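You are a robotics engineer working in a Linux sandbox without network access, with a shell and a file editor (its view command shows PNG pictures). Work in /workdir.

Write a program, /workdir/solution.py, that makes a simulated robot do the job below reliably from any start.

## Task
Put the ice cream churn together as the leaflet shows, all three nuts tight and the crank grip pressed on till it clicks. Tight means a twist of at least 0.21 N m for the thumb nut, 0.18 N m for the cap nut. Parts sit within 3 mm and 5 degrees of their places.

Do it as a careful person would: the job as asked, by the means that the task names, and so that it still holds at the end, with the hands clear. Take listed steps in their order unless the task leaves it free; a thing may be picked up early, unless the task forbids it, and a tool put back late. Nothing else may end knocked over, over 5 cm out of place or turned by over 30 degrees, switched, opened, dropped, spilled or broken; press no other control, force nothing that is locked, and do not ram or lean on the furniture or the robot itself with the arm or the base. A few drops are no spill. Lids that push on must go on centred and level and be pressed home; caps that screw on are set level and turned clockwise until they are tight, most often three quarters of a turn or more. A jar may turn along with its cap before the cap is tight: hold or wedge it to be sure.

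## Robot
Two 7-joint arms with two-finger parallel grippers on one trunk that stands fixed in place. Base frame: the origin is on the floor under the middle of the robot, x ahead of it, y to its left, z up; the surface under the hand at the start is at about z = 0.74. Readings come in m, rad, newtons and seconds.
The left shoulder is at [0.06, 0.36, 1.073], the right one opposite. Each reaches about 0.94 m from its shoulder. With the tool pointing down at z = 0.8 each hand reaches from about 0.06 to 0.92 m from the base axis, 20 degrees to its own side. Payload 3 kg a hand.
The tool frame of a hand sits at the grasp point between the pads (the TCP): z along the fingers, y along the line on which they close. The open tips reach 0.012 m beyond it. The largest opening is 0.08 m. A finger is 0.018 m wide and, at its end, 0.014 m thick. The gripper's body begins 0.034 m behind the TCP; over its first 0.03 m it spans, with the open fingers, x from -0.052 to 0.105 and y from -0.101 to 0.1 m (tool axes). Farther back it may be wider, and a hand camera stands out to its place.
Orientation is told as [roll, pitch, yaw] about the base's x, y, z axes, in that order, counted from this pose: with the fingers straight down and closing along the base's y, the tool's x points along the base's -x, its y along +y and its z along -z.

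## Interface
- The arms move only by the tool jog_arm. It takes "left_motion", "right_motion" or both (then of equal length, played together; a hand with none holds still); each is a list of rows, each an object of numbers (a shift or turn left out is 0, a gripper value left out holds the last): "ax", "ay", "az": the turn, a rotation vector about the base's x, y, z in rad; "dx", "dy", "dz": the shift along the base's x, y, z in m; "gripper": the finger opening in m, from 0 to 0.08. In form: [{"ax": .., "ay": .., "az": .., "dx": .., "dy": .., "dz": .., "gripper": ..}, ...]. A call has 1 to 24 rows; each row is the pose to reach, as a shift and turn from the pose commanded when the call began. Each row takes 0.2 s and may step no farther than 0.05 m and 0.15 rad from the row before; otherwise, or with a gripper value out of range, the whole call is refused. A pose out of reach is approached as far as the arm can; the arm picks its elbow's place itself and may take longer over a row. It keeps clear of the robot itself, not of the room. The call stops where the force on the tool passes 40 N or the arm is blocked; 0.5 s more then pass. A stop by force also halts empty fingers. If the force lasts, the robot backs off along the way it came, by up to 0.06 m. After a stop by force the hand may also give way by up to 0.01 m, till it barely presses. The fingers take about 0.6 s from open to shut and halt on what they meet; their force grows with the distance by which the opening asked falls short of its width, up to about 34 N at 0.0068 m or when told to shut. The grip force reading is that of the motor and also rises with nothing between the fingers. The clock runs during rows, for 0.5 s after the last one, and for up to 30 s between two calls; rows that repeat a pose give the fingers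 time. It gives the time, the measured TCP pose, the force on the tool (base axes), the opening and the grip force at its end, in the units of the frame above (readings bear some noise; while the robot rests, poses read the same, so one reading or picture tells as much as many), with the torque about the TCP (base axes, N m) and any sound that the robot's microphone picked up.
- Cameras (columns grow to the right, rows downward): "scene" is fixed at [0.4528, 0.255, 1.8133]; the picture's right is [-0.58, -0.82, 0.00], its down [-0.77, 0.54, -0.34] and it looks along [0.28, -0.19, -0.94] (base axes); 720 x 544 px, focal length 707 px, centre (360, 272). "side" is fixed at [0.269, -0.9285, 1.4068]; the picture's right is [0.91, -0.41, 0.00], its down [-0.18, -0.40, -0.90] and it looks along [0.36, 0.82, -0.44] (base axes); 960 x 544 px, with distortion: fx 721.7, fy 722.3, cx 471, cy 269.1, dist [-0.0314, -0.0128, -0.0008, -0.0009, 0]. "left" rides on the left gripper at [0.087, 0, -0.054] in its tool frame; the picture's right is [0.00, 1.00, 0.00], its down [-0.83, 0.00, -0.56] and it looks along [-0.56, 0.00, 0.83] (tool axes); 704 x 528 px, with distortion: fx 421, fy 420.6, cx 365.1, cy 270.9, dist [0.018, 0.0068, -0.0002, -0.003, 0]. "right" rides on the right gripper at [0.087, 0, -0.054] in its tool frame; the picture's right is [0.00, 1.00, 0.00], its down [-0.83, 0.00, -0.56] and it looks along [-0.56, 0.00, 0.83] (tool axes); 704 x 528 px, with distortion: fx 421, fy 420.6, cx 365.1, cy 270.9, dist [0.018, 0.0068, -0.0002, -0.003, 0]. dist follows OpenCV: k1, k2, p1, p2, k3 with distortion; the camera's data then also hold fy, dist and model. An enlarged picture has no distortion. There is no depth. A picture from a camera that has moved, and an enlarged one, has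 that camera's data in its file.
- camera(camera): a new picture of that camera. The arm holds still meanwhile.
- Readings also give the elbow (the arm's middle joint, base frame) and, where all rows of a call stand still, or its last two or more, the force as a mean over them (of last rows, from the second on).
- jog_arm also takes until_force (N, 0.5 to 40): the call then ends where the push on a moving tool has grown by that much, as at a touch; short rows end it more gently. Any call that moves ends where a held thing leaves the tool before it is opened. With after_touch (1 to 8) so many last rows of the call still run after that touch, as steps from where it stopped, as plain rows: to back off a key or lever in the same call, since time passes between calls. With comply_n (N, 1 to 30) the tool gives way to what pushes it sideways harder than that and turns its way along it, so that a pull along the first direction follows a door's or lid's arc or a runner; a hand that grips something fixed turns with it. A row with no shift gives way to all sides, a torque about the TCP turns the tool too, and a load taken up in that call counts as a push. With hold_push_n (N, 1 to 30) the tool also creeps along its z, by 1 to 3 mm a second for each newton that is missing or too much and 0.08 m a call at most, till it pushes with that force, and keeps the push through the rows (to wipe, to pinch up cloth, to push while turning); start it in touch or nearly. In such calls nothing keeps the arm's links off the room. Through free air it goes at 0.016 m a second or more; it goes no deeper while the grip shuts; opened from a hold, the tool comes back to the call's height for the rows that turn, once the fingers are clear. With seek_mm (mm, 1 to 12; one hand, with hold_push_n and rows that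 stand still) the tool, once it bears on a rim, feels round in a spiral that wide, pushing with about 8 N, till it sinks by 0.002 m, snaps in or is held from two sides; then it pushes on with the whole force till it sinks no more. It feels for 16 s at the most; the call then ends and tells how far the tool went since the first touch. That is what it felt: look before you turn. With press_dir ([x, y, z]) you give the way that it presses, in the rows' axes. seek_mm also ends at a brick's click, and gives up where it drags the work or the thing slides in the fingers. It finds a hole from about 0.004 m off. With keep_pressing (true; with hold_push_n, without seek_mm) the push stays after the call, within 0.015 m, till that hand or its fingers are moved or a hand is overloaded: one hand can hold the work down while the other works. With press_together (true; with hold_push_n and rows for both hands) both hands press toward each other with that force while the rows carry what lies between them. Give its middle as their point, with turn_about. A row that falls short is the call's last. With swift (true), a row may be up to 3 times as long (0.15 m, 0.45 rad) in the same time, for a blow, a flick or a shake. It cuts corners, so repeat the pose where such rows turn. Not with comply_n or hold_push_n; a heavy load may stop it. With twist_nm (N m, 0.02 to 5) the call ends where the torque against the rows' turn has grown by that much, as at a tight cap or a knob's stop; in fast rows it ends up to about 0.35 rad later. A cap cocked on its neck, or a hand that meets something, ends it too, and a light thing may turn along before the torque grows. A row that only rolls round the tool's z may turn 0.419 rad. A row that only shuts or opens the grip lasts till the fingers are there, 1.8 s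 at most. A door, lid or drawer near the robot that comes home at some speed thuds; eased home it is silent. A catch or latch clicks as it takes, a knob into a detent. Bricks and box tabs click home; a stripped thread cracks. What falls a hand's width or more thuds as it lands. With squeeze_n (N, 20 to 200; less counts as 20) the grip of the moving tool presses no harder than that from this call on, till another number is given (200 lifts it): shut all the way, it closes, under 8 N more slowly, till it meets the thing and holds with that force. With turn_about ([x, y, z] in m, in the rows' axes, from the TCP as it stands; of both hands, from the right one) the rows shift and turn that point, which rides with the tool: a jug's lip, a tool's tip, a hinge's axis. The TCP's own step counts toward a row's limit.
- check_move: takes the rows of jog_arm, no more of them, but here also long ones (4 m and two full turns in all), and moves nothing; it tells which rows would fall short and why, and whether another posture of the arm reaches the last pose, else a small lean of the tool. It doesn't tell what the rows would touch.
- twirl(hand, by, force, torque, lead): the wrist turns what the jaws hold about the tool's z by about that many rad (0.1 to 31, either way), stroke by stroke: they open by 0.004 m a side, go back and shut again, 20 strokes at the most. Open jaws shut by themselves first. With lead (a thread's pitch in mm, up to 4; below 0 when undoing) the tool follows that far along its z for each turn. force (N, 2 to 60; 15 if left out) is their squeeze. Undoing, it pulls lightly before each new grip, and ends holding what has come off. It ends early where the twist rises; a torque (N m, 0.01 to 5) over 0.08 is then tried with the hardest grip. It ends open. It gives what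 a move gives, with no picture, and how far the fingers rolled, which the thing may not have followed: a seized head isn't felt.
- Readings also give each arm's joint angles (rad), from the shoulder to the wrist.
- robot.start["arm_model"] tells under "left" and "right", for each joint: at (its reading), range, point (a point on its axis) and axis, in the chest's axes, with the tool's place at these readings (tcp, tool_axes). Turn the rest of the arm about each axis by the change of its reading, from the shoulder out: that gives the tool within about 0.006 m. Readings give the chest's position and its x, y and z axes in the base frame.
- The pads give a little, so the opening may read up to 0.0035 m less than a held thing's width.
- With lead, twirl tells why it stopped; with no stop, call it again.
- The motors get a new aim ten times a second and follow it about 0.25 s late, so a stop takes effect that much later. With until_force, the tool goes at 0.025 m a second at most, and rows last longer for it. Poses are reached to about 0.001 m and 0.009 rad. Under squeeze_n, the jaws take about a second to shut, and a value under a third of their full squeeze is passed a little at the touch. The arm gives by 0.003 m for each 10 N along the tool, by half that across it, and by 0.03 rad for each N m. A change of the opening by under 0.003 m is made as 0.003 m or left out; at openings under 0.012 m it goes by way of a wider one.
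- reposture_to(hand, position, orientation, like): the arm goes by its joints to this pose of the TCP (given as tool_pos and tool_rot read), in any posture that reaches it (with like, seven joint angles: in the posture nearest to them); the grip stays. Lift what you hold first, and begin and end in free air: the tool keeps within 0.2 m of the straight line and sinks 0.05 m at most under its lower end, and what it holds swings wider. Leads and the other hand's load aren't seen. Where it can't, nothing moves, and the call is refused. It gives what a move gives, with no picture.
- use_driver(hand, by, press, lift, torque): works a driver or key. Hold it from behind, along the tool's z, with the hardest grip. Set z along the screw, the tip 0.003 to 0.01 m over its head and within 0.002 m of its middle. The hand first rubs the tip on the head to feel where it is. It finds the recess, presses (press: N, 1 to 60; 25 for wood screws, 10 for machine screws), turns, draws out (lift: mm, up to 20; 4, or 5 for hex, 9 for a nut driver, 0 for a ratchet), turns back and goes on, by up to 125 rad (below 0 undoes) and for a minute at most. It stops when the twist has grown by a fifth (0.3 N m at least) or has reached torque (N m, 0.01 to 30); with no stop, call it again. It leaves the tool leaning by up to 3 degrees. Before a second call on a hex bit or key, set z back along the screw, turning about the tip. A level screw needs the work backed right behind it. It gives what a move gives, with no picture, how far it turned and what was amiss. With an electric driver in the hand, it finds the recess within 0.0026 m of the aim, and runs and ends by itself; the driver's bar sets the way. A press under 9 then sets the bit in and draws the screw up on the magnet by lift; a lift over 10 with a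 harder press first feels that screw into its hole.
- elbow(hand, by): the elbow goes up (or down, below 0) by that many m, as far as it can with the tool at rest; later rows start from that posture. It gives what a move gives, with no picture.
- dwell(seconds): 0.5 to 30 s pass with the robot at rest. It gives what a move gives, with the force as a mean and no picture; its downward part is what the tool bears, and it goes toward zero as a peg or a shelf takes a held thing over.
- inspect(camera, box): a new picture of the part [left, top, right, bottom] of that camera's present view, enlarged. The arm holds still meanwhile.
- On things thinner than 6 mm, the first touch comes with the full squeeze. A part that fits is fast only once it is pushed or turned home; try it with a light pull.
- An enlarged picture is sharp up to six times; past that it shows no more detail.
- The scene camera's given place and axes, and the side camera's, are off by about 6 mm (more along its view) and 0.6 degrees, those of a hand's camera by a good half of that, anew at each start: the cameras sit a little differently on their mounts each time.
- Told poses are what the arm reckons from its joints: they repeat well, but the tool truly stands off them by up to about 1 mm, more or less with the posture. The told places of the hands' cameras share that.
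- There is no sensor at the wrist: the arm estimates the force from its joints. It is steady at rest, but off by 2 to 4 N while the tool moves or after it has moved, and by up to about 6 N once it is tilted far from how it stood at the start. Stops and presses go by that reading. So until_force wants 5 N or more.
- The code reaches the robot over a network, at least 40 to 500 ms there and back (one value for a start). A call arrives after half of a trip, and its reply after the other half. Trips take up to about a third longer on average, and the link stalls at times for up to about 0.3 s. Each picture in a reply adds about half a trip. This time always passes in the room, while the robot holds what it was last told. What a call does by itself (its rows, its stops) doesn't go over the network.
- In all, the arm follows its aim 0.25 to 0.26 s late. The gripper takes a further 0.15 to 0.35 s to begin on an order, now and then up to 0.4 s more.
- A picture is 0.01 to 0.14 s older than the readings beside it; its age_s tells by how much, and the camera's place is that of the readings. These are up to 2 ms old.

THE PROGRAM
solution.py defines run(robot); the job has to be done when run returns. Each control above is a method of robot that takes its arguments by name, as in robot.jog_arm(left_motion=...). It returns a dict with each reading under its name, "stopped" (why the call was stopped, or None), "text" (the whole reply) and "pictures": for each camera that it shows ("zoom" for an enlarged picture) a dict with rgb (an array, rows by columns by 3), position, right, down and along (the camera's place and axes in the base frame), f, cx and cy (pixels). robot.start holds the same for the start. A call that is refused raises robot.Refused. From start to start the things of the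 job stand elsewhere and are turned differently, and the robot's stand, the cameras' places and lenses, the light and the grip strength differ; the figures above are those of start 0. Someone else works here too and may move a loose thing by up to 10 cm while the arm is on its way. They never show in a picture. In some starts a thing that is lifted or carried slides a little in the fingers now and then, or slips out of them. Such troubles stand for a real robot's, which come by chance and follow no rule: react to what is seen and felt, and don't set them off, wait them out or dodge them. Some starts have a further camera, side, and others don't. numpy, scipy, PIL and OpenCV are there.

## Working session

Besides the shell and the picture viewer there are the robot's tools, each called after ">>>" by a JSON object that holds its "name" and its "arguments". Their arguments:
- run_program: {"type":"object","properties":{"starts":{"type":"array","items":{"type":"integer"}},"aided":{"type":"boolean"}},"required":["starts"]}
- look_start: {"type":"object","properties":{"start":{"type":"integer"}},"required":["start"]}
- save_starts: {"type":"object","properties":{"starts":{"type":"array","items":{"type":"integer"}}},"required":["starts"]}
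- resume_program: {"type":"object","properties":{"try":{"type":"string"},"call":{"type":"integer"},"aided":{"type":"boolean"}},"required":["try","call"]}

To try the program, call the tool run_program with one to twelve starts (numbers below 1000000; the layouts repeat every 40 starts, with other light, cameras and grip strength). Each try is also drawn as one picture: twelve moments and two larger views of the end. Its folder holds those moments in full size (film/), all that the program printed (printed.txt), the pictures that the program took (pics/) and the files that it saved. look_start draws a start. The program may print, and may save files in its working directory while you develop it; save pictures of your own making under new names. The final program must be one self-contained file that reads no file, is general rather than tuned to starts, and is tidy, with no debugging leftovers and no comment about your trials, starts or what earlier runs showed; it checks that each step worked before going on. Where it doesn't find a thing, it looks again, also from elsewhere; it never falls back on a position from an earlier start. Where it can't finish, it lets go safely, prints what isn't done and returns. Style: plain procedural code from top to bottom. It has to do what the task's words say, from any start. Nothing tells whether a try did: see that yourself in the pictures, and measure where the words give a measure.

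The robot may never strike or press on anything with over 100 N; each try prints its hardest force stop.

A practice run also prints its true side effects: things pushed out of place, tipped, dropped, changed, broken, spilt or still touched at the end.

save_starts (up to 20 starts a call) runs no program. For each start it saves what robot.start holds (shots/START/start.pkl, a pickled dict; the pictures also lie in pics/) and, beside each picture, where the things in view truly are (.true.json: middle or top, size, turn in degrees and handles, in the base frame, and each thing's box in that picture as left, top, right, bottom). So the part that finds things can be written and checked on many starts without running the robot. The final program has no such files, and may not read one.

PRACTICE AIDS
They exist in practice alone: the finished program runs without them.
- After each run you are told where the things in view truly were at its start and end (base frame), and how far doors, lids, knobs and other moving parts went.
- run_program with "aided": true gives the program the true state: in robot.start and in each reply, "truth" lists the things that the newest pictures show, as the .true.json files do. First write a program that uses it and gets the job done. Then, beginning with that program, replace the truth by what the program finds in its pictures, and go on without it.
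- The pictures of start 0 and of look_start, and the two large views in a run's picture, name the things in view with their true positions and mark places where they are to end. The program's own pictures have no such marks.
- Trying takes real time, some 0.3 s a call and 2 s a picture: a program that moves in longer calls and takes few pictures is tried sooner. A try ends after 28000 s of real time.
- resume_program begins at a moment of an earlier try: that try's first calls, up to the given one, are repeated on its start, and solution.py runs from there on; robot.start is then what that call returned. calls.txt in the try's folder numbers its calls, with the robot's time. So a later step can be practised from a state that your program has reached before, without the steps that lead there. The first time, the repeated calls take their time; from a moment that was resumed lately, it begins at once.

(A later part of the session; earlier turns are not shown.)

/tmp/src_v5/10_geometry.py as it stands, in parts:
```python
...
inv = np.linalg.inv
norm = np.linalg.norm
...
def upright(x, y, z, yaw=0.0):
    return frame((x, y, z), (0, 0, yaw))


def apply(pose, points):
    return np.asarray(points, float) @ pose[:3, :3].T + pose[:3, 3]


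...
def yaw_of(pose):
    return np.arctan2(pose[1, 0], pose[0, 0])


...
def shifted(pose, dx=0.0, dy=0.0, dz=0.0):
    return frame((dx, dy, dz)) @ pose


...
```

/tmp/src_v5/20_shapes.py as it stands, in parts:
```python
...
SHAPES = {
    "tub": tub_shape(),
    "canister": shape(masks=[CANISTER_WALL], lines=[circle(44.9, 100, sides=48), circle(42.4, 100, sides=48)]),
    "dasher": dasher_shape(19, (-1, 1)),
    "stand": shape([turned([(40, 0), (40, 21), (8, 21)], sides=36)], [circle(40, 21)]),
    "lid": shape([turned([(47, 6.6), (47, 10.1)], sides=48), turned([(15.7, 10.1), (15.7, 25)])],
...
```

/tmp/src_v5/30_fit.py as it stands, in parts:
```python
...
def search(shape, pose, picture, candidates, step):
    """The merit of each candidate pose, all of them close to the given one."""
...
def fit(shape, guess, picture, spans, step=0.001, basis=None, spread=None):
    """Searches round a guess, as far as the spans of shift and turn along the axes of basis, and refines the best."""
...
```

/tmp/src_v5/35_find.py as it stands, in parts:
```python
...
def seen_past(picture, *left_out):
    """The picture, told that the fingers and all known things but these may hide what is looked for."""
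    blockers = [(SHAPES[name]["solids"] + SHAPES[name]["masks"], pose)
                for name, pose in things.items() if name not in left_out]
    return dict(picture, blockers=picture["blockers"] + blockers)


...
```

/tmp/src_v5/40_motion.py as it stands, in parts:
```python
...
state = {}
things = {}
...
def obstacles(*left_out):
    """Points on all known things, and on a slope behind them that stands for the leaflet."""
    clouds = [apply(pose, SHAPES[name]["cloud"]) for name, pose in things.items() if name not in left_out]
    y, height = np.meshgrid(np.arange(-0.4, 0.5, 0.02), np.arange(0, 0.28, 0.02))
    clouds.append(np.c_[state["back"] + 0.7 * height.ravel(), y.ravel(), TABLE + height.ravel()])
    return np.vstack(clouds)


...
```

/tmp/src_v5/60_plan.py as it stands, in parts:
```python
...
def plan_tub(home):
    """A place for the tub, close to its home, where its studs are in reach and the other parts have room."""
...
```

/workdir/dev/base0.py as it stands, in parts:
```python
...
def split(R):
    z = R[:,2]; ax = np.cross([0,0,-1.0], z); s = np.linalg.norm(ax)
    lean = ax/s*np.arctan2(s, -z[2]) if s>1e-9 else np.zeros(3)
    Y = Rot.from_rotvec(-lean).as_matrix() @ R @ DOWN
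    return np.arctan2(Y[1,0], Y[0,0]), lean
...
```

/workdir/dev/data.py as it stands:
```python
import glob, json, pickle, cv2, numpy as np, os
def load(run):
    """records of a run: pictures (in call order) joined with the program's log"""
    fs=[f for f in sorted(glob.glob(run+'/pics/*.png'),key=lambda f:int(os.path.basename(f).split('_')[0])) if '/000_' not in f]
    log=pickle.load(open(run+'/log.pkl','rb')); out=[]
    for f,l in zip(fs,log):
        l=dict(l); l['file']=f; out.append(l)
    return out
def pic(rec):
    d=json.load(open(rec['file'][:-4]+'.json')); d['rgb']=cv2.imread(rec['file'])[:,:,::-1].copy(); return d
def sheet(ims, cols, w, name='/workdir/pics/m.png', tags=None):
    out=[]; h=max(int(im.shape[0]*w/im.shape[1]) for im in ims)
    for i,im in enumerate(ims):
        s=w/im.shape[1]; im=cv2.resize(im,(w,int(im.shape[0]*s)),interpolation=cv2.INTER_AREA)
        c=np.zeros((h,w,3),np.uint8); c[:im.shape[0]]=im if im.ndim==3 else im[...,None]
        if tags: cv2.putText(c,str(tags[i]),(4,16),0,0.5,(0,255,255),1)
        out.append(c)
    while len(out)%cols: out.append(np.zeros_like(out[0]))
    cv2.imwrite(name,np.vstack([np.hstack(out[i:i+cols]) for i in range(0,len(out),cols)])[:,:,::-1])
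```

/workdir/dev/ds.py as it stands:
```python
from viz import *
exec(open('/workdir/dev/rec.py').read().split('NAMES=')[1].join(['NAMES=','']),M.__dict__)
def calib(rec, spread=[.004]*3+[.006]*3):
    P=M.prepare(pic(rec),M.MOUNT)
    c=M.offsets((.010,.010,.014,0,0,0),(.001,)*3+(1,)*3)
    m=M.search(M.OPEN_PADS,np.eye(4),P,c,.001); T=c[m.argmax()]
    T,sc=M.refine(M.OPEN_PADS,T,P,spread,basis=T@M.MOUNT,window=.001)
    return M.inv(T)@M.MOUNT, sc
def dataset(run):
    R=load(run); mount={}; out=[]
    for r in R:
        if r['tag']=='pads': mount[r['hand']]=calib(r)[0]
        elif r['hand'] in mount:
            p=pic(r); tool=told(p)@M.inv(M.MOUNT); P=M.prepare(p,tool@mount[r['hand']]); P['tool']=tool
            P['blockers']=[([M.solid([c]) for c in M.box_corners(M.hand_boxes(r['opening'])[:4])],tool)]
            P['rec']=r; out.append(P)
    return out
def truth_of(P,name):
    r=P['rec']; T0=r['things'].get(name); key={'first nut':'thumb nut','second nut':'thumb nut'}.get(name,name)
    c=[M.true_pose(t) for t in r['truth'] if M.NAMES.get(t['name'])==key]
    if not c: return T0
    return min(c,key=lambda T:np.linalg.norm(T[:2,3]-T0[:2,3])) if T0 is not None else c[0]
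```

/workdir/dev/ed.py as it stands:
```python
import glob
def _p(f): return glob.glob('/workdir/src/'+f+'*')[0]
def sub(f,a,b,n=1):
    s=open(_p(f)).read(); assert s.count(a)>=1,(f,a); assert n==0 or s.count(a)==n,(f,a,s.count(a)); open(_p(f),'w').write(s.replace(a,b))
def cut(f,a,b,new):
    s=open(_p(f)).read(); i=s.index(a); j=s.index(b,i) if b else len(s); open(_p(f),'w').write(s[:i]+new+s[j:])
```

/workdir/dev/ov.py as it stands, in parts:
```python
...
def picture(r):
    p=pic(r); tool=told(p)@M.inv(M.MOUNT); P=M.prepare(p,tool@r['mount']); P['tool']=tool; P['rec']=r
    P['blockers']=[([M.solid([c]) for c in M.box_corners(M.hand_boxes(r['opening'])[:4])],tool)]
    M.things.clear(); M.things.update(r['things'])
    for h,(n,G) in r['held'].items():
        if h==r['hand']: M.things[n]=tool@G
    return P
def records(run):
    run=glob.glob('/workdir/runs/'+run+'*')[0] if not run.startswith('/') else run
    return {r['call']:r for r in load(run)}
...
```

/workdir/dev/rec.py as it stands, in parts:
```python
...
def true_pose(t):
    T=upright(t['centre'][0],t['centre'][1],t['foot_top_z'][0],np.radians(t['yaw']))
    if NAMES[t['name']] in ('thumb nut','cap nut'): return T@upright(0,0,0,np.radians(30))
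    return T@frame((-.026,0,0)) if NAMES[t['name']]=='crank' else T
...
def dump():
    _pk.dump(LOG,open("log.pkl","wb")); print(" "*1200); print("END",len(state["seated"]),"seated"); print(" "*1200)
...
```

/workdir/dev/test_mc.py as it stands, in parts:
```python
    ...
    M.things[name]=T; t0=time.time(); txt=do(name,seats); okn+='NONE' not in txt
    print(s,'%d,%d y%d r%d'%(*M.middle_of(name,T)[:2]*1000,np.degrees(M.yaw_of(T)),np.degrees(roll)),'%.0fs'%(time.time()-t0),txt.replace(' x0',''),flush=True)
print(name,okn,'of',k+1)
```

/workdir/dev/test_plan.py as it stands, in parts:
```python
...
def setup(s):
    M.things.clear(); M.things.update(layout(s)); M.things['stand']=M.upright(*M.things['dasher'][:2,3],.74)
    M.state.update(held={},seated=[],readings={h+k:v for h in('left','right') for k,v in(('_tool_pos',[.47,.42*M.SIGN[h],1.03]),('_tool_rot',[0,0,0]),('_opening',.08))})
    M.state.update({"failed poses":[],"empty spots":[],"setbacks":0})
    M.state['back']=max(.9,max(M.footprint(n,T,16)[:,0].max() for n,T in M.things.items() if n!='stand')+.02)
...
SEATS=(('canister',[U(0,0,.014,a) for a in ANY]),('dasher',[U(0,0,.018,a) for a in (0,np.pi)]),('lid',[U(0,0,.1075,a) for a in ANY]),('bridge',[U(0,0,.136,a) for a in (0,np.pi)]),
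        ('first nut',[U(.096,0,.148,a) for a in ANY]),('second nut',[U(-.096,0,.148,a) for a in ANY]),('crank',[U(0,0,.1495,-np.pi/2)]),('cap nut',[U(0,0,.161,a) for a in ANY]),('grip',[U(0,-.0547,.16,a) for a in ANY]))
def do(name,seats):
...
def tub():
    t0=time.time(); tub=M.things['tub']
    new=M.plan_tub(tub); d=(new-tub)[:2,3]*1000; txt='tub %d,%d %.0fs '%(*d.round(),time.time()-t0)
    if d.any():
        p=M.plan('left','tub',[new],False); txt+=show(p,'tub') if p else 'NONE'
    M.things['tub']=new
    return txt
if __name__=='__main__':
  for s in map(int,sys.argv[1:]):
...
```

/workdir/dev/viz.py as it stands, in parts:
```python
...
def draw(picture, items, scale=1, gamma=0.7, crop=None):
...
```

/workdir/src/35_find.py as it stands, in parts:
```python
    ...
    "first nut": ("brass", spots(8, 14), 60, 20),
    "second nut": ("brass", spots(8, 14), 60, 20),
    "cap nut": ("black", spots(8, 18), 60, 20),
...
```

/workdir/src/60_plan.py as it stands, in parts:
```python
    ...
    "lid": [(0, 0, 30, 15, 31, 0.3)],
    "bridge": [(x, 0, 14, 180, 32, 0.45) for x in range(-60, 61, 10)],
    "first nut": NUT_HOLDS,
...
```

View /workdir/pics/m.png

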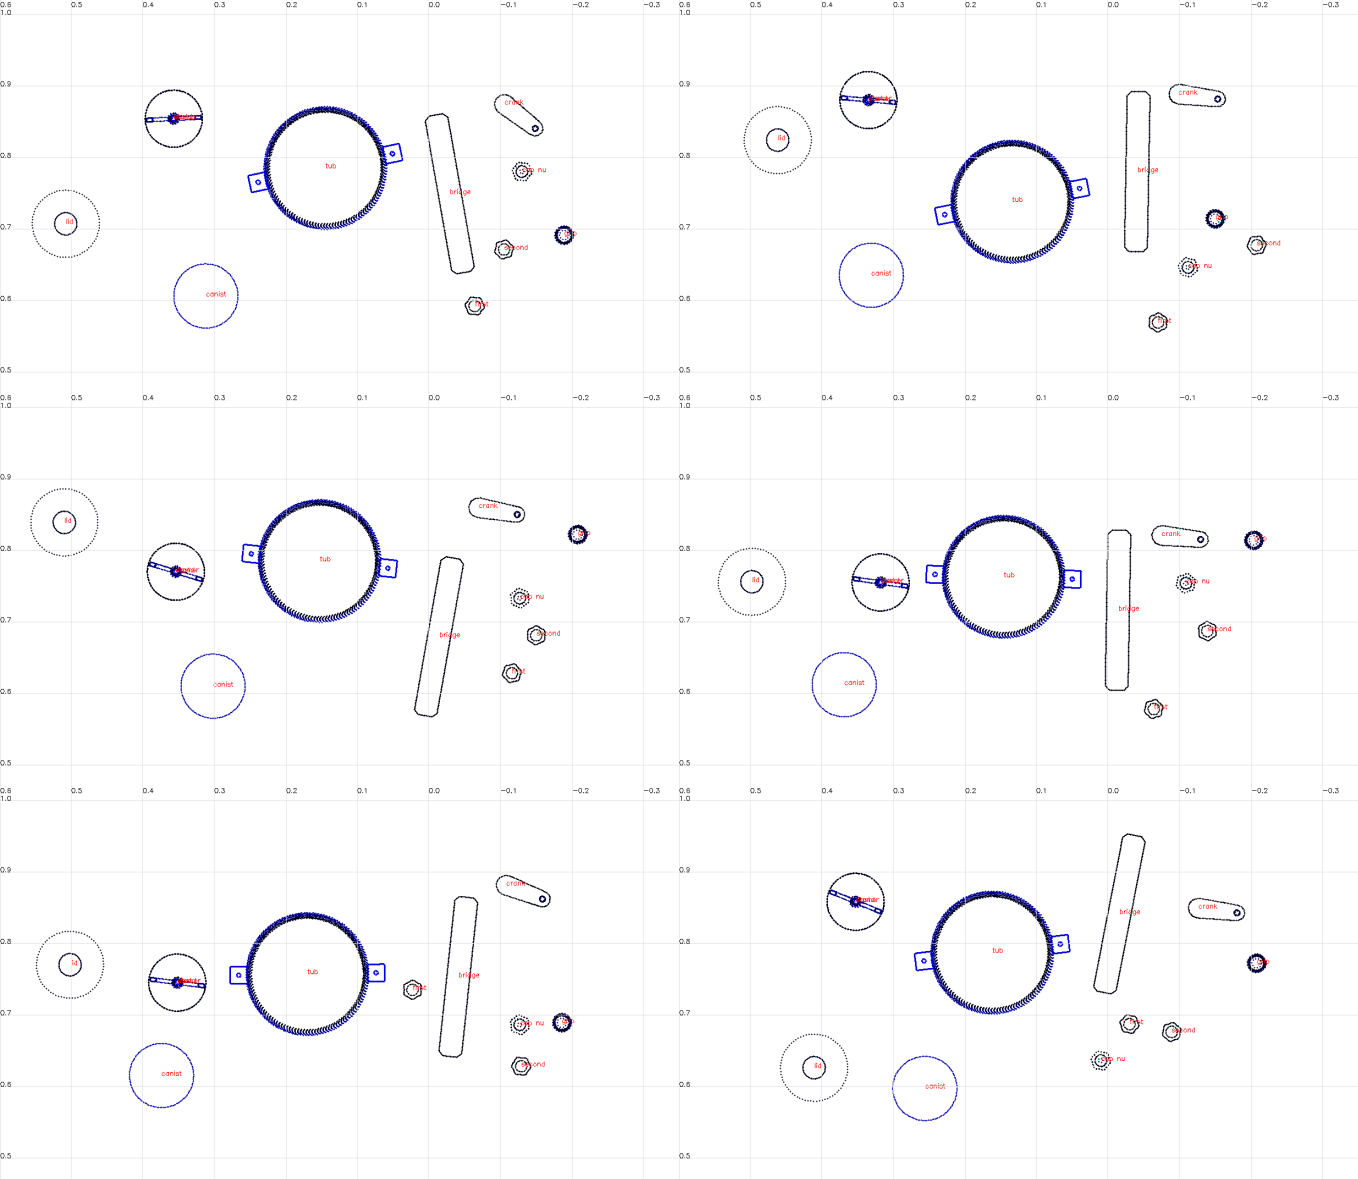

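```bash
cd /workdir; cat > dev/test_moved.py <<'E'
"""dev/test_moved.py part count seed: planner on a part that someone has moved by 5-10 cm"""
from test_plan import *
import pickle,os
def tubs():
    f='/workdir/dev/tubs.pkl'
    if not os.path.exists(f):
        T={}
        for s in range(24): setup(s); T[s]=M.plan_tub(M.things['tub'])
        pickle.dump(T,open(f,'wb'))
    return pickle.load(open(f,'rb'))
def case(name,rng,TUBS):
    s=int(rng.integers(24)); setup(s); M.things['tub']=TUBS[s]; M.state['setbacks']=1
    for n,seats in SEATS:
        if n==name: break
        M.things[n]=M.things['tub']@seats[0]; M.state['seated'].append(n)
    home=M.things[name]; ground=M.cKDTree(M.obstacles(name,*(['stand'] if name=='dasher' else []))[:,:2])
    for _ in range(200):
        a=rng.uniform(0,6.28); d=rng.uniform(.05,.1)*np.array([np.cos(a),np.sin(a)])
        pts=M.apply(home,M.SHAPES[name]['cloud'])[:,:2]
        if ground.query(pts+d)[0].min()>.008 and (pts+d)[:,0].min()>.53 and (pts+d)[:,0].max()<.96 and min(ground.query(pts+d*k)[0].min() for k in(.25,.5,.75))>.002: break
    M.things[name]=M.shifted(home,*d)
    if name=='dasher': M.things['stand']=M.shifted(M.things['stand'],*d)
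    return s,seats
if __name__=='__main__':
  TUBS=tubs()
  for name in sys.argv[1].split(','):
    rng=np.random.default_rng(int(sys.argv[3])); okn=0
    for k in range(int(sys.argv[2])):
        s,seats=case(name,rng,TUBS); T=M.things[name]
        t0=time.time(); txt=do(name,seats); okn+='NONE' not in txt
        if 'NONE' in txt or len(sys.argv)>4: print(k,s,'%d,%d y%d'%(*T[:2,3]*1000,np.degrees(M.yaw_of(T))),'tub %d,%d'%tuple(M.things['tub'][:2,3]*1000),'%.0fs'%(time.time()-t0),txt.replace(' x0',''),flush=True)
    print(name,okn,'of',k+1,flush=True)
E
cd dev; python3 -c "
from test_moved import *; tubs()"; (timeout 550 python3 test_moved.py bridge,canister,lid,dasher 30 1 > /tmp/a.txt &) ; timeout 500 python3 test_moved.py "crank,first nut,grip,cap nut" 30 1 > /tmp/b.txt; cat /tmp/a.txt /tmp/b.txt
```

```text
4 7 753,25 y5 tub 731,159 13s bridge Rcran4.3(l0.75 x54)>760,-159 r0 Lfirs-0.2(l0.00)>580,-139 r0 Rcap 0.3(l0.00)>700,-159 r0 FAIL NONE
5 12 753,-19 y-1 tub 735,160 15s bridge Rcap 0.7(l0.00)>760,-219 r0 Rfirs-0.3(l0.00)>580,-179 r0 Rcran1.8(l0.00 x54)>720,-239 r0 FAIL NONE
7 20 733,5 y-1 tub 698,144 15s bridge Rfirs-0.2(l0.00)>580,-159 r0 Rcran3.1(l0.45 x54)>760,-179 r0 Rcap 0.5(l0.00)>640,-159 r0 FAIL NONE
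8 0 733,-7 y7 tub 707,158 27s bridge Lseco1.0(l0.00)>580,-179 r0 Rgrip-0.3(l0.00)>700,-179 r0 Rfirs-0.3(l0.00)>620,-199 r0 Rcap 0.7(l0.00)>760,-179 r0 FAIL NONE
9 16 762,4 y0 tub 762,144 15s bridge Rfirs0.2(l0.00)>620,-159 r0 Rcran4.3(l0.75 x54)>760,-199 r0 Rcap 1.2(l0.15)>760,-259 r0 FAIL NONE
11 18 784,-36 y-6 tub 757,139 25s bridge Rgrip0.3(l0.00)>740,-199 r0 Rcran2.8(l0.45 x54)>760,-239 r0 Rfirs0.4(l0.00)>660,-199 r0 Rcap 0.7(l0.15)>600,-179 r0 Rseco0.0(l0.00)>580,-219 r0 FAIL NONE
14 15 704,56 y-9 tub 730,186 4s bridge Rcran1.1(l0.00)>760,-139 r0 FAIL NONE
17 9 771,57 y-2 tub 762,188 18s bridge Rfirs-0.2(l0.00)>600,-119 r0 Rcran2.8(l0.30 x54)>760,-119 r0 Rcap 0.6(l0.15)>700,-119 r0 FAIL NONE
19 9 748,36 y-2 tub 762,188 17s bridge Rfirs-0.2(l0.00)>600,-119 r0 Rcran2.7(l0.30 x54)>760,-139 r0 Rcap 0.4(l0.00)>620,-159 r0 FAIL NONE
20 0 747,8 y7 tub 707,158 23s bridge Lseco0.5(l0.15)>580,-159 r0 Rgrip0.0(l0.00)>740,-159 r0 Rfirs-0.2(l0.00)>620,-179 r0 Rcap 1.3(l0.15)>760,-199 r0 FAIL NONE
22 17 774,-14 y8 tub 751,143 18s bridge Lfirs0.2(l0.00)>580,-179 r0 Rcap 0.5(l0.00)>680,-199 r0 Rcran0.7(l0.00)>760,-300 r0 FAIL NONE
24 21 781,26 y9 tub 765,164 13s bridge Lseco0.4(l0.15)>640,-159 r0 Lfirs0.2(l0.00)>600,-139 r0 Rcran2.5(l0.30 x54)>760,-179 r0 FAIL NONE
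bridge 18 of 30
canister 30 of 30
lid 30 of 30
dasher 30 of 30
8 8 879,23 y-95 tub 766,131 2s crank Rcap 1.5(l0.30)>740,-119 r0 FAIL NONE
16 22 929,-15 y-122 tub 737,182 0s crank FAIL NONE
29 10 850,47 y-87 tub 765,136 0s crank FAIL NONE
crank 27 of 30
first nut 30 of 30
grip 30 of 30
cap nut 30 of 30
```

```bash
cd /workdir/dev; python3 - <<'E'
from ed import *
sub('60','''    "bridge": [(x, 0, 14, 180, 32, 0.45) for x in range(-60, 61, 10)],''','''    "bridge": [(x, 0, 14, 180, 32, 0.45 if abs(x) <= 60 else -1) for x in range(-100, 101, 10)],''')
E
cat viz.py | head -20; (timeout 550 python3 test_moved.py bridge 30 2 > /tmp/a.txt &) ; timeout 500 python3 test_moved.py bridge 30 1 v > /tmp/b.txt; sleep 20; cat /tmp/a.txt /tmp/b.txt
```

```text
import sys, glob, types, cv2, numpy as np
sys.path.insert(0,'/workdir/dev')
from data import *
np.set_printoptions(precision=4,suppress=True,linewidth=220)
def source(upto=99):
    return ''.join(open(f).read() for f in sorted(glob.glob('/workdir/src/*.py')) if int(f.split('/')[-1][:2])<=upto)
M=types.ModuleType('M'); exec(compile(source(),'solution','exec'),M.__dict__)
def told(p):
    T=np.eye(4); T[:3,:3]=M.Rotation.from_matrix(np.array([p['right'],p['down'],p['along']]).T).as_matrix(); T[:3,3]=p['position']; return T
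def draw(picture, items, scale=1, gamma=0.7, crop=None):
    im=(255*(np.clip(picture['rgb'],0,255)/255.)**gamma).astype(np.uint8)
    im=cv2.resize(im,None,fx=scale,fy=scale,interpolation=cv2.INTER_CUBIC); allp=[]
    for k,(shape,pose) in enumerate(items):
        pts,_,_=M.edges(shape,pose,picture,500)
        if not len(pts): continue
        uv=(M.project(picture,M.apply(pose,pts))+.5)*scale-.5; allp.append(uv)
        for u,v in uv: cv2.circle(im,(int(u*16),int(v*16)),12,[(0,255,255),(0,255,0),(80,80,255),(255,0,255)][k%4],-1,cv2.LINE_AA,4)
    if crop and allp:
        uv=np.vstack(allp); c=(uv.min(0)+uv.max(0))/2; w=max((uv.max(0)-uv.min(0))*[1,4/3])/2*crop
        A=np.array([[1,0,w-c[0]],[0,1,w*.75-c[1]]]); im=cv2.warpAffine(im,A,(int(2*w),int(1.5*w)))
3 0 760,13 y7 tub 707,158 26s bridge Lseco0.6(l0.15)>600,-159 r0 Rgrip-0.3(l0.00)>720,-159 r0 Rcap 0.6(l0.00)>760,-199 r0 Rfirs0.8(l0.00)>640,-179 r0 FAIL NONE
17 6 768,2 y5 tub 715,146 14s bridge Lfirs0.4(l0.15)>600,-159 r0 Rcap 0.7(l0.15)>720,-179 r0 Rcran1.8(l0.00 x54)>700,-219 r0 FAIL NONE
0 11 650,4 y-2 tub 775,153 1s bridge -0.3(l0.00)
1 12 764,-35 y-1 tub 735,160 0s bridge 3.6(l0.30 x-60)
2 20 681,-31 y-1 tub 698,144 1s bridge 3.0(l0.15 x-60)
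3 12 761,-71 y-1 tub 735,160 0s bridge 1.7(l0.30)
4 7 753,25 y5 tub 731,159 9s bridge L5.0(l0.75 x-100)>680,0 r0 0.9(l0.00 x-50)
5 12 753,-19 y-1 tub 735,160 8s bridge L3.4(l0.00 x-100)>680,-59 r0 0.3(l0.00)
6 18 653,-48 y-6 tub 757,139 0s bridge 0.1(l0.00 x-20)
7 20 733,5 y-1 tub 698,144 16s bridge Rfirs-0.2(l0.00)>580,-159 r0 Rcran3.1(l0.45 x54)>760,-179 r0 Rcap 0.5(l0.00)>640,-159 r0 FAIL NONE
8 0 733,-7 y7 tub 707,158 17s bridge L4.3(l0.30 x-80)>720,340 r0 0.4(l0.00 x-10)
9 16 762,4 y0 tub 762,144 7s bridge R4.0(l0.45 x-100)>680,-59 r0 0.4(l0.00)
10 22 681,24 y-1 tub 737,182 0s bridge 0.9(l0.00 x-60)
11 18 784,-36 y-6 tub 757,139 6s bridge R5.7(l0.75 x-100)>680,-39 r0 0.6(l0.00 x-40)
12 3 699,-41 y-6 tub 757,170 0s bridge 0.2(l0.00 x-20)
13 18 644,16 y-6 tub 757,139 1s bridge 0.3(l0.00 x-30)
14 15 704,56 y-9 tub 730,186 9s bridge L4.1(l0.45 x-100)>700,-19 r0 0.2(l0.00)
15 20 715,-49 y-1 tub 698,144 0s bridge 2.8(l0.15 x-40)
16 3 702,-42 y-6 tub 757,170 0s bridge 0.3(l0.00 x-20)
17 9 771,57 y-2 tub 762,188 6s bridge L5.4(l0.75 x-100)>700,-19 r0 0.5(l0.00 x10)
18 3 701,-79 y-6 tub 757,170 0s bridge 2.0(l0.00 x-40)
19 9 748,36 y-2 tub 762,188 7s bridge R3.0(l0.00 x-100)>660,0 r0 0.2(l0.00)
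20 0 747,8 y7 tub 707,158 7s bridge L5.7(l0.75 x-90)>600,320 r0 0.2(l0.00)
21 1 748,1 y-9 tub 785,153 6s bridge L3.1(l0.15 x-100)>700,-19 r0 -0.0(l0.00 x-10)
22 17 774,-14 y8 tub 751,143 7s bridge R3.4(l0.30 x-100)>600,-39 r0 0.1(l0.00)
23 16 658,3 y0 tub 762,144 0s bridge 0.3(l0.00 x-20)
24 21 781,26 y9 tub 765,164 8s bridge L3.5(l0.30 x-100)>660,-19 r0 0.3(l0.00)
25 22 657,-49 y-1 tub 737,182 0s bridge 0.7(l0.00 x-50)
26 19 711,-72 y-6 tub 748,150 0s bridge 0.4(l0.00)
27 11 672,13 y-2 tub 775,153 0s bridge 0.3(l0.00 x-30)
28 13 679,-12 y1 tub 763,183 0s bridge -0.2(l0.00)
29 14 679,-41 y-13 tub 779,177 0s bridge 0.2(l0.00)
bridge 29 of 30
```

```bash
cd /workdir; cat /tmp/a.txt; cat dev/resumed.py; cat dev/forced2.py; sed -n 1,8p runs/052_start101/calls.txt | cut -c1-200; sed -n 118,126p runs/052_start101/calls.txt | cut -c1-200
```

```text
3 0 760,13 y7 tub 707,158 26s bridge Lseco0.6(l0.15)>600,-159 r0 Rgrip-0.3(l0.00)>720,-159 r0 Rcap 0.6(l0.00)>760,-199 r0 Rfirs0.8(l0.00)>640,-179 r0 FAIL NONE
17 6 768,2 y5 tub 715,146 14s bridge Lfirs0.4(l0.15)>600,-159 r0 Rcap 0.7(l0.15)>720,-179 r0 Rcran1.8(l0.00 x54)>700,-219 r0 FAIL NONE
22 4 846,42 y-10 tub 787,222 17s bridge Rfirs0.7(l0.00)>720,-119 r0 Rcap 0.2(l0.00)>640,-119 r0 FAIL NONE

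_run3=run
def run(robot):
    robot.start['pictures']={h:robot.camera(camera=h)['pictures'][h] for h in SIGN}
    _run3(robot)

# forced drops of the dasher (always) and the canister (sometimes)
_rise=rise; _todo=None
def rise(hand,height=HOVER):
    global _todo,_rng
    if _todo is None:
        _rng=np.random.default_rng(int(state["robot"].start["pictures"]["left"]["f"]*1000)+1)
        _rng.random(); _todo={"dasher"}
    _rise(hand,height)
    name=state["held"].get(hand,[None])[0]
    if name in _todo and height==HOVER:
        _todo.discard(name); p=tool(hand); a=_rng.uniform(-1.8,1.8)+np.pi/2
        tilt={"canister":.75,"dasher":_rng.uniform(0,.15)}[name]
        T=frame(p[:3,3],tilt*np.array([np.cos(a),np.sin(a),0]))@frame(turn=turn_of(p))
        if name=="dasher": T=shifted(T,dx=_rng.uniform(-.04,0),dy=_rng.uniform(-.03,.01),dz=_rng.uniform(0,.05))
        for k in range(8):
            if clearance(T,hand_boxes(.06),obstacles(name))>.02 and headroom(T,load_boxes(hand)[:-1])>.01: break
            T=shifted(T,dz=.015)
        move(hand,within_reach(hand,T)); grip(hand,.06); send("dwell",seconds=1.5)
        move(hand,within_reach(hand,hand_pose(*tool(hand)[:2,3],max(tool(hand)[2,3],.95),yaw_and_lean(tool(hand))[0]))); print("  FORCED",name); grip(hand,0)
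STEPS[:]=STEPS[:5]; MOST_SETBACKS=4
1 2.5 s jog_arm
2 5.0 s jog_arm
3 5.5 s inspect
4 7.7 s jog_arm
5 8.1 s inspect
6 17.3 s jog_arm
7 17.6 s inspect
8 18.2 s inspect
118 243.4 s jog_arm
119 247.2 s jog_arm
120 248.6 s jog_arm
121 249.7 s jog_arm
122 251.3 s jog_arm
123 252.4 s jog_arm
124 254.3 s jog_arm
125 257.7 s jog_arm
126 258.0 s inspect
```

```bash
cd /workdir; cut -c1-200 runs/052_start100/printed.txt | grep -v '^ *$' | sed -n 1,100p | grep -i 'dasher\|Setback\|calib' | head -40; grep -h 'find dasher' runs/0[245]*/printed.txt | awk '$1<12' | awk '{print $5}' | sort -n | tr '\n' ' '
```

```text
3 t5 calibrate left 0.71 
5 t7 find dasher 0.47 [880.3 334.9 744.0 y82.9 t0.0] all=0.47  ERR(0.3 -0.1 -0.0) -2.1
8 t20 calibrate right 0.73 
10 t22 find dasher 0.57 [948.4 -165.2 744.0 y-7.8 t0.0] all=0.57  ERR(68.4 -500.2 -0.0) 87.2
90 t151 == seat the dasher 
94 t157 plan move dasher inf None None 
99 t170   near dasher 0.46 [952.2 -158.6 744.0 y-10.1 t0.0]  ERR(72.2 -493.6 -0.0) 84.9
112 t193 plan move dasher inf None None 
Setback while trying to seat the dasher: neither hand can get at the dasher
112 t193 == seat the dasher 
121 t212 find dasher 0.30 [883.6 338.5 746.9 y112.1 t90.0] all=0.18 0.30 0.27 0.26  ERR(3.6 3.5 2.9) 27.1
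124 t232 find dasher 0.57 [948.3 -165.4 744.0 y-7.5 t0.0] all=0.57 0.14 0.22 0.20  ERR(68.3 -500.4 -0.0) 87.5
127 t241 close dasher 0.45 [970.7 -170.1 744.5 y173.5 t6.4] off=(22.4 -4.7 0.5) all=0.26 0.45  ERR(90.7 -505.1 0.5) 88.5
131 t252 plan move dasher inf None None 
Setback while trying to seat the dasher: neither hand can get at the dasher
131 t252 == seat the dasher 
136 t258 find dasher 0.30 [872.9 336.1 778.1 y110.9 t76.4] all=0.26 0.29 0.28 0.30  ERR(-7.1 1.1 34.1) 25.9
139 t278 find dasher 0.56 [948.0 -165.3 744.0 y-7.4 t0.0] all=0.56 0.16 0.22 0.20  ERR(68.0 -500.3 -0.0) 87.6
142 t287 close dasher 0.44 [970.6 -170.3 744.4 y-6.6 t6.3] off=(22.7 -5.0 0.4) all=0.28 0.44  ERR(90.6 -505.3 0.4) 88.4
146 t299 plan move dasher inf None None 
Setback while trying to seat the dasher: neither hand can get at the dasher
146 t299 == seat the dasher 
151 t305 find dasher 0.28 [864.7 331.0 746.9 y111.9 t90.0] all=0.15 0.28 0.25 0.25  ERR(-15.3 -4.0 2.9) 26.9
154 t326 find dasher 0.58 [948.3 -166.2 744.0 y170.7 t0.0] all=0.58 0.15 0.23 0.20  ERR(68.3 -501.2 0.0) 85.7
157 t335 close dasher 0.45 [967.0 -170.3 744.3 y-6.3 t5.6] off=(18.7 -4.2 0.3) all=0.28 0.45  ERR(87.0 -505.3 0.3) 88.7
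161 t347 plan move dasher inf None None 
Setback while trying to seat the dasher: neither hand can get at the dasher
161 t347 == seat the dasher 
0.18 0.19 0.34 0.46 0.47 0.49 0.52 0.54 0.54 0.54 0.55 0.55 0.55 0.56 0.56 0.57 0.57 0.57 0.57 0.57 0.57 0.57 0.58 0.58 0.58 0.58 0.58 0.58 0.58 0.58 0.58 0.58 0.59 0.59 0.59 0.59 0.59 0.59 0.59 0.59 0.59 0.60 0.60 0.60 0.60 0.60 0.60 0.61 0.61 0.61 0.61 0.61 0.61 0.61 0.61 0.62 0.62 0.62 0.62 0.62 0.62 0.62 0.62 0.62 0.63 0.63 0.63 0.63 0.63 0.63 0.63 0.63 0.63 0.64 0.64 0.64 0.64 0.64 0.64 0.64 0.64 0.64 0.64 0.64 0.64 0.64 0.64 0.64 0.64 0.65 0.65 0.65 0.65 0.65 0.65 0.65 0.65 0.66 0.66 0.66 0.66 0.66 0.66 0.67 0.67 0.67 0.67 0.67 0.68 0.68 0.68 
```

```bash
cd /workdir; cat > /tmp/v.py <<'E'
import sys; sys.path.insert(0,'/workdir/dev')
from ov import *
R=records('052_start100'); ims=[]
for c in (5,10,126,127):
    if c not in R: continue
    P=picture(R[c]); it=[(M.SHAPES['dasher'],[v for v in n if isinstance(v,np.ndarray) and v.shape==(4,4)][0]) for n,k in R[c].get('notes',[]) if len(n)>1 and n[1]=='dasher' and n[0] in('find','close')]
    ims.append(draw(P,it))
sheet(ims,2,700)
E
python3 /tmp/v.py; grep -h ' find ' runs/0[45]*/printed.txt | awk '$1<13' | sed 's/first nut/nut/;s/second nut/nut/;s/cap nut/cap/' | python3 -c "
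import sys,re,collections,numpy as np
D=collections.defaultdict(list)
for l in sys.stdin:
    w=l.split(); m=re.search(r'ERR\((\S+) (\S+) ',l)
    e=np.hypot(float(m[1]),float(m[2])) if m else -1
    D[w[3]].append((float(w[4]),e))
for n,v in D.items():
    print(n,'true',sorted(s for s,e in v if 0<=e<10)[:10],'false',sorted((s for s,e in v if not 0<=e<10),reverse=True)[:8])
"
```

```text
Traceback (most recent call last):
  File "<string>", line 7, in <module>
    D[w[3]].append((float(w[4]),e))
                    ~~~~~^^^^^^
ValueError: could not convert string to float: 'the'
```

View /workdir/pics/m.png

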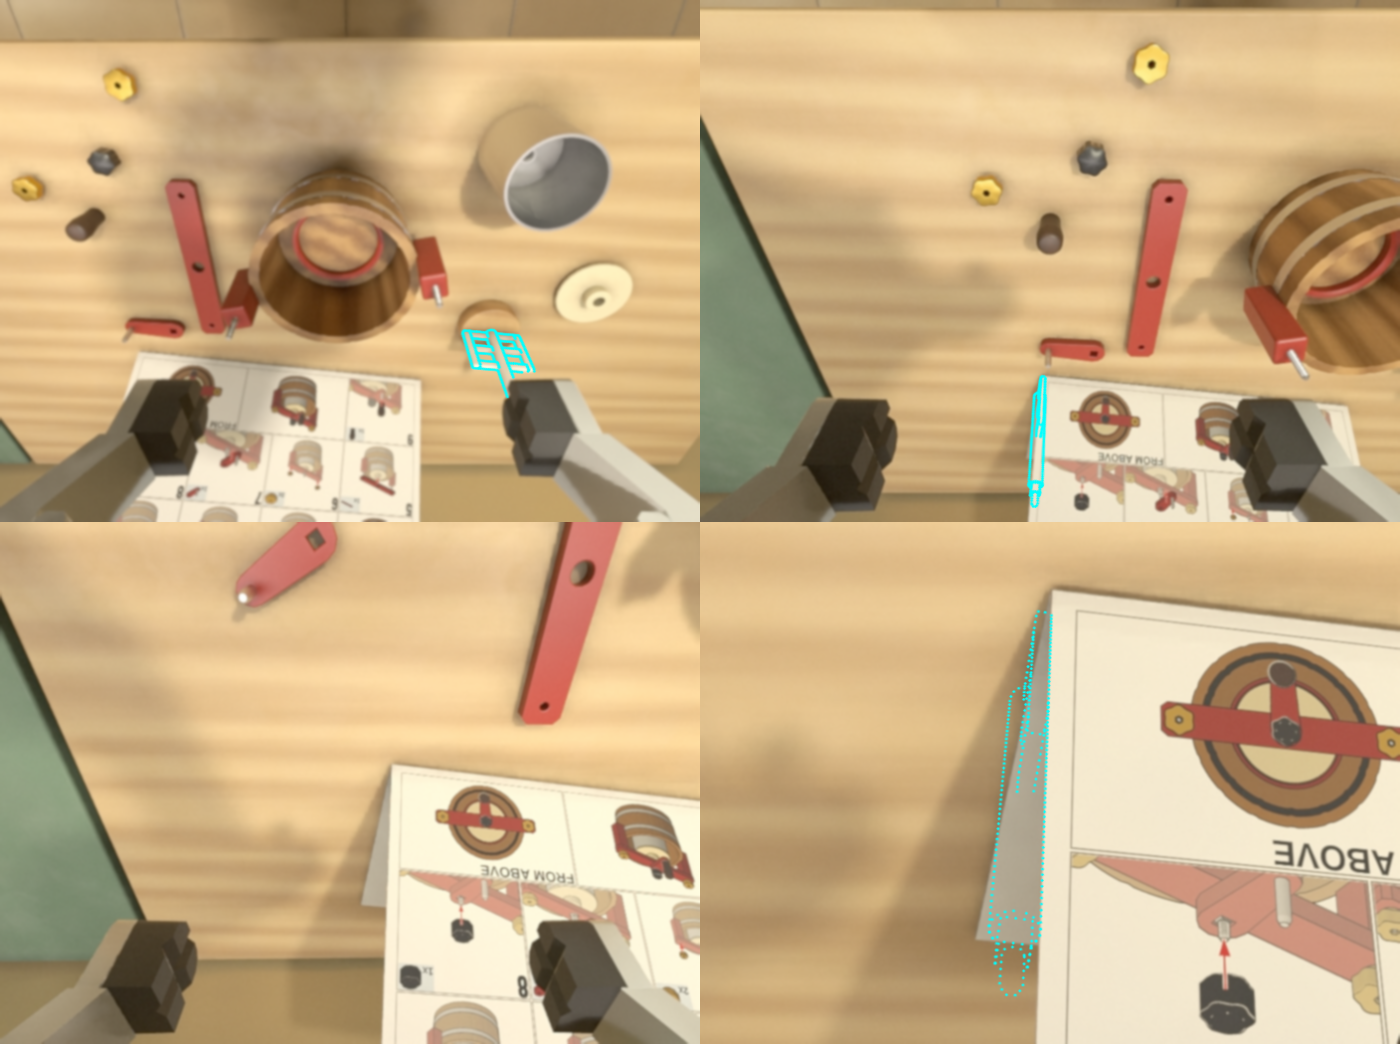

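```bash
cd /workdir; cat > /tmp/v.py <<'E'
import sys; sys.path.insert(0,'/workdir/dev')
from ov import *
out=[]
for run in sorted(glob.glob('/workdir/runs/0[245]*')):
    if run.split('/')[-1][:3] not in ('024','027','044','050','052'): continue
    try: R=records(run)
    except Exception as e: continue
    for c,r in R.items():
        for n,k in r.get('notes',[]):
            if len(n)>3 and n[0]=='find' and n[1]=='dasher' and n[3] is not None and n[3][2,2]>.9 and c<30:
                P=picture(r); T=n[3]; tr=[M.true_pose(t) for t in r['truth'] if t['name']=='dasher']
                e=np.linalg.norm(tr[0][:2,3]-T[:2,3]) if tr else 9
                M.things['dasher']=T; M.things.pop('stand',None)
                S,sc=M.fit(M.SHAPES['stand'],M.upright(*T[:2,3],.74),M.seen_past(P),(.002,.002,0,0,0,0))
                v=M.apply(M.inv(T),P['camera'][:3,3]); 
                out.append((e<.01,round(n[2],2),round(sc,2),round(abs(v[1])/np.hypot(v[0],v[1]),2),run[-12:],c))
for o in sorted(out): print(*o)
E
python3 /tmp/v.py; grep -h ' find ' runs/0[45]*/printed.txt | grep -v == | awk '$1<13' | sed 's/first nut/nut/;s/second nut/nut/;s/cap nut/cap/' | python3 -c "
import sys,re,collections,numpy as np
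D=collections.defaultdict(list)
for l in sys.stdin:
    w=l.split(); m=re.search(r'ERR\((\S+) (\S+) ',l)
    e=np.hypot(float(m[1]),float(m[2])) if m else -1
    D[w[3]].append((float(w[4]),e))
for n,v in D.items():
    print(n,'true',sorted(s for s,e in v if 0<=e<10)[:10],'false',sorted((s for s,e in v if not 0<=e<10),reverse=True)[:8])
"
```

```text
False 0.18 0.12 0.18 /027_start44 10
False 0.19 0.14 0.06 /050_start84 10
False 0.57 0.05 0.08 052_start100 10
True 0.47 0.72 0.86 052_start100 5
True 0.49 0.66 0.64 /027_start44 5
True 0.49 0.75 0.95 /027_start44 13
True 0.52 0.73 0.63 /050_start84 5
True 0.53 0.79 0.96 /050_start84 13
True 0.55 0.7 0.85 /052_start95 5
True 0.55 0.71 0.8 /044_start54 5
True 0.56 0.7 0.9 /044_start61 5
True 0.57 0.71 0.74 /027_start50 5
True 0.57 0.74 0.77 /050_start82 5
True 0.57 0.75 0.7 /027_start45 5
True 0.57 0.75 0.9 052_start101 5
True 0.57 0.76 0.7 s/024_start5 5
True 0.58 0.68 0.8 /052_start94 5
True 0.58 0.71 0.69 /050_start85 5
True 0.58 0.71 0.71 /052_start92 5
True 0.59 0.69 0.85 /044_start55 5
True 0.59 0.7 0.9 /052_start99 5
True 0.59 0.72 0.77 s/024_start2 5
True 0.59 0.73 0.76 /044_start42 5
True 0.59 0.74 0.66 /052_start93 5
True 0.59 0.75 0.62 /044_start57 5
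True 0.6 0.64 0.96 /044_start58 5
True 0.6 0.66 0.73 /052_start90 5
True 0.6 0.7 0.65 /044_start53 5
True 0.6 0.74 0.71 /044_start52 5
True 0.61 0.69 0.62 s/024_start1 5
True 0.61 0.69 0.79 /024_start14 5
True 0.61 0.72 0.62 /052_start97 5
True 0.61 0.73 0.71 /050_start83 5
True 0.61 0.74 0.73 /027_start48 5
True 0.62 0.41 0.94 /024_start16 5
True 0.62 0.73 0.91 /044_start59 5
True 0.62 0.74 0.93 /027_start40 5
True 0.63 0.67 0.61 /050_start81 5
True 0.63 0.75 0.63 /027_start41 5
True 0.63 0.75 0.7 s/024_start3 5
True 0.63 0.75 0.86 /044_start60 5
True 0.64 0.38 0.94 /052_start96 5
True 0.64 0.68 0.86 /050_start87 5
True 0.64 0.7 0.85 s/024_start7 5
True 0.64 0.71 0.61 /024_start17 5
True 0.64 0.71 0.82 /050_start89 5
True 0.64 0.72 0.95 /050_start86 5
True 0.64 0.74 0.71 /027_start43 5
True 0.64 0.75 0.72 /050_start88 5
True 0.64 0.75 0.86 /024_start20 5
True 0.64 0.77 0.83 /044_start62 5
True 0.65 0.39 0.93 /044_start56 5
True 0.65 0.7 0.86 /027_start47 5
True 0.65 0.74 0.82 /027_start49 5
True 0.65 0.75 0.65 /024_start13 5
True 0.66 0.69 0.96 /052_start98 5
True 0.66 0.72 0.95 s/024_start6 5
True 0.66 0.74 0.93 /050_start80 5
True 0.66 0.81 0.99 /027_start51 5
True 0.67 0.71 0.95 /027_start46 5
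True 0.67 0.76 0.99 /052_start91 5
True 0.67 0.79 0.99 /024_start11 5
True 0.69 0.69 1.0 /027_start44 15
tub true [0.6, 0.6, 0.64, 0.65, 0.65, 0.65, 0.65, 0.66, 0.66, 0.66] false []
bridge true [0.68, 0.69, 0.72, 0.74, 0.76, 0.76, 0.77, 0.77, 0.78, 0.79] false []
canister true [0.66, 0.68, 0.69, 0.73, 0.75, 0.76, 0.77, 0.78, 0.78, 0.79] false [0.66, 0.0, 0.0, 0.0]
lid true [0.52, 0.52, 0.53, 0.53, 0.56, 0.56, 0.57, 0.63, 0.64, 0.64] false [0.26, 0.25, 0.25, 0.24, 0.23, 0.22, 0.22, 0.22]
dasher true [0.47, 0.52, 0.55, 0.55, 0.56, 0.57, 0.57, 0.57, 0.58, 0.58] false [0.57, 0.19]
crank true [0.5, 0.64, 0.67, 0.67, 0.68, 0.68, 0.69, 0.7, 0.7, 0.7] false []
nut true [0.38, 0.46, 0.5, 0.52, 0.54, 0.57, 0.6, 0.61, 0.61, 0.7] false [0.16]
cap true [0.61, 0.62, 0.63, 0.63, 0.65, 0.67, 0.69, 0.71, 0.72, 0.72] false []
grip true [0.57, 0.59, 0.6, 0.67, 0.67, 0.68, 0.7, 0.72, 0.72, 0.73] false []
```

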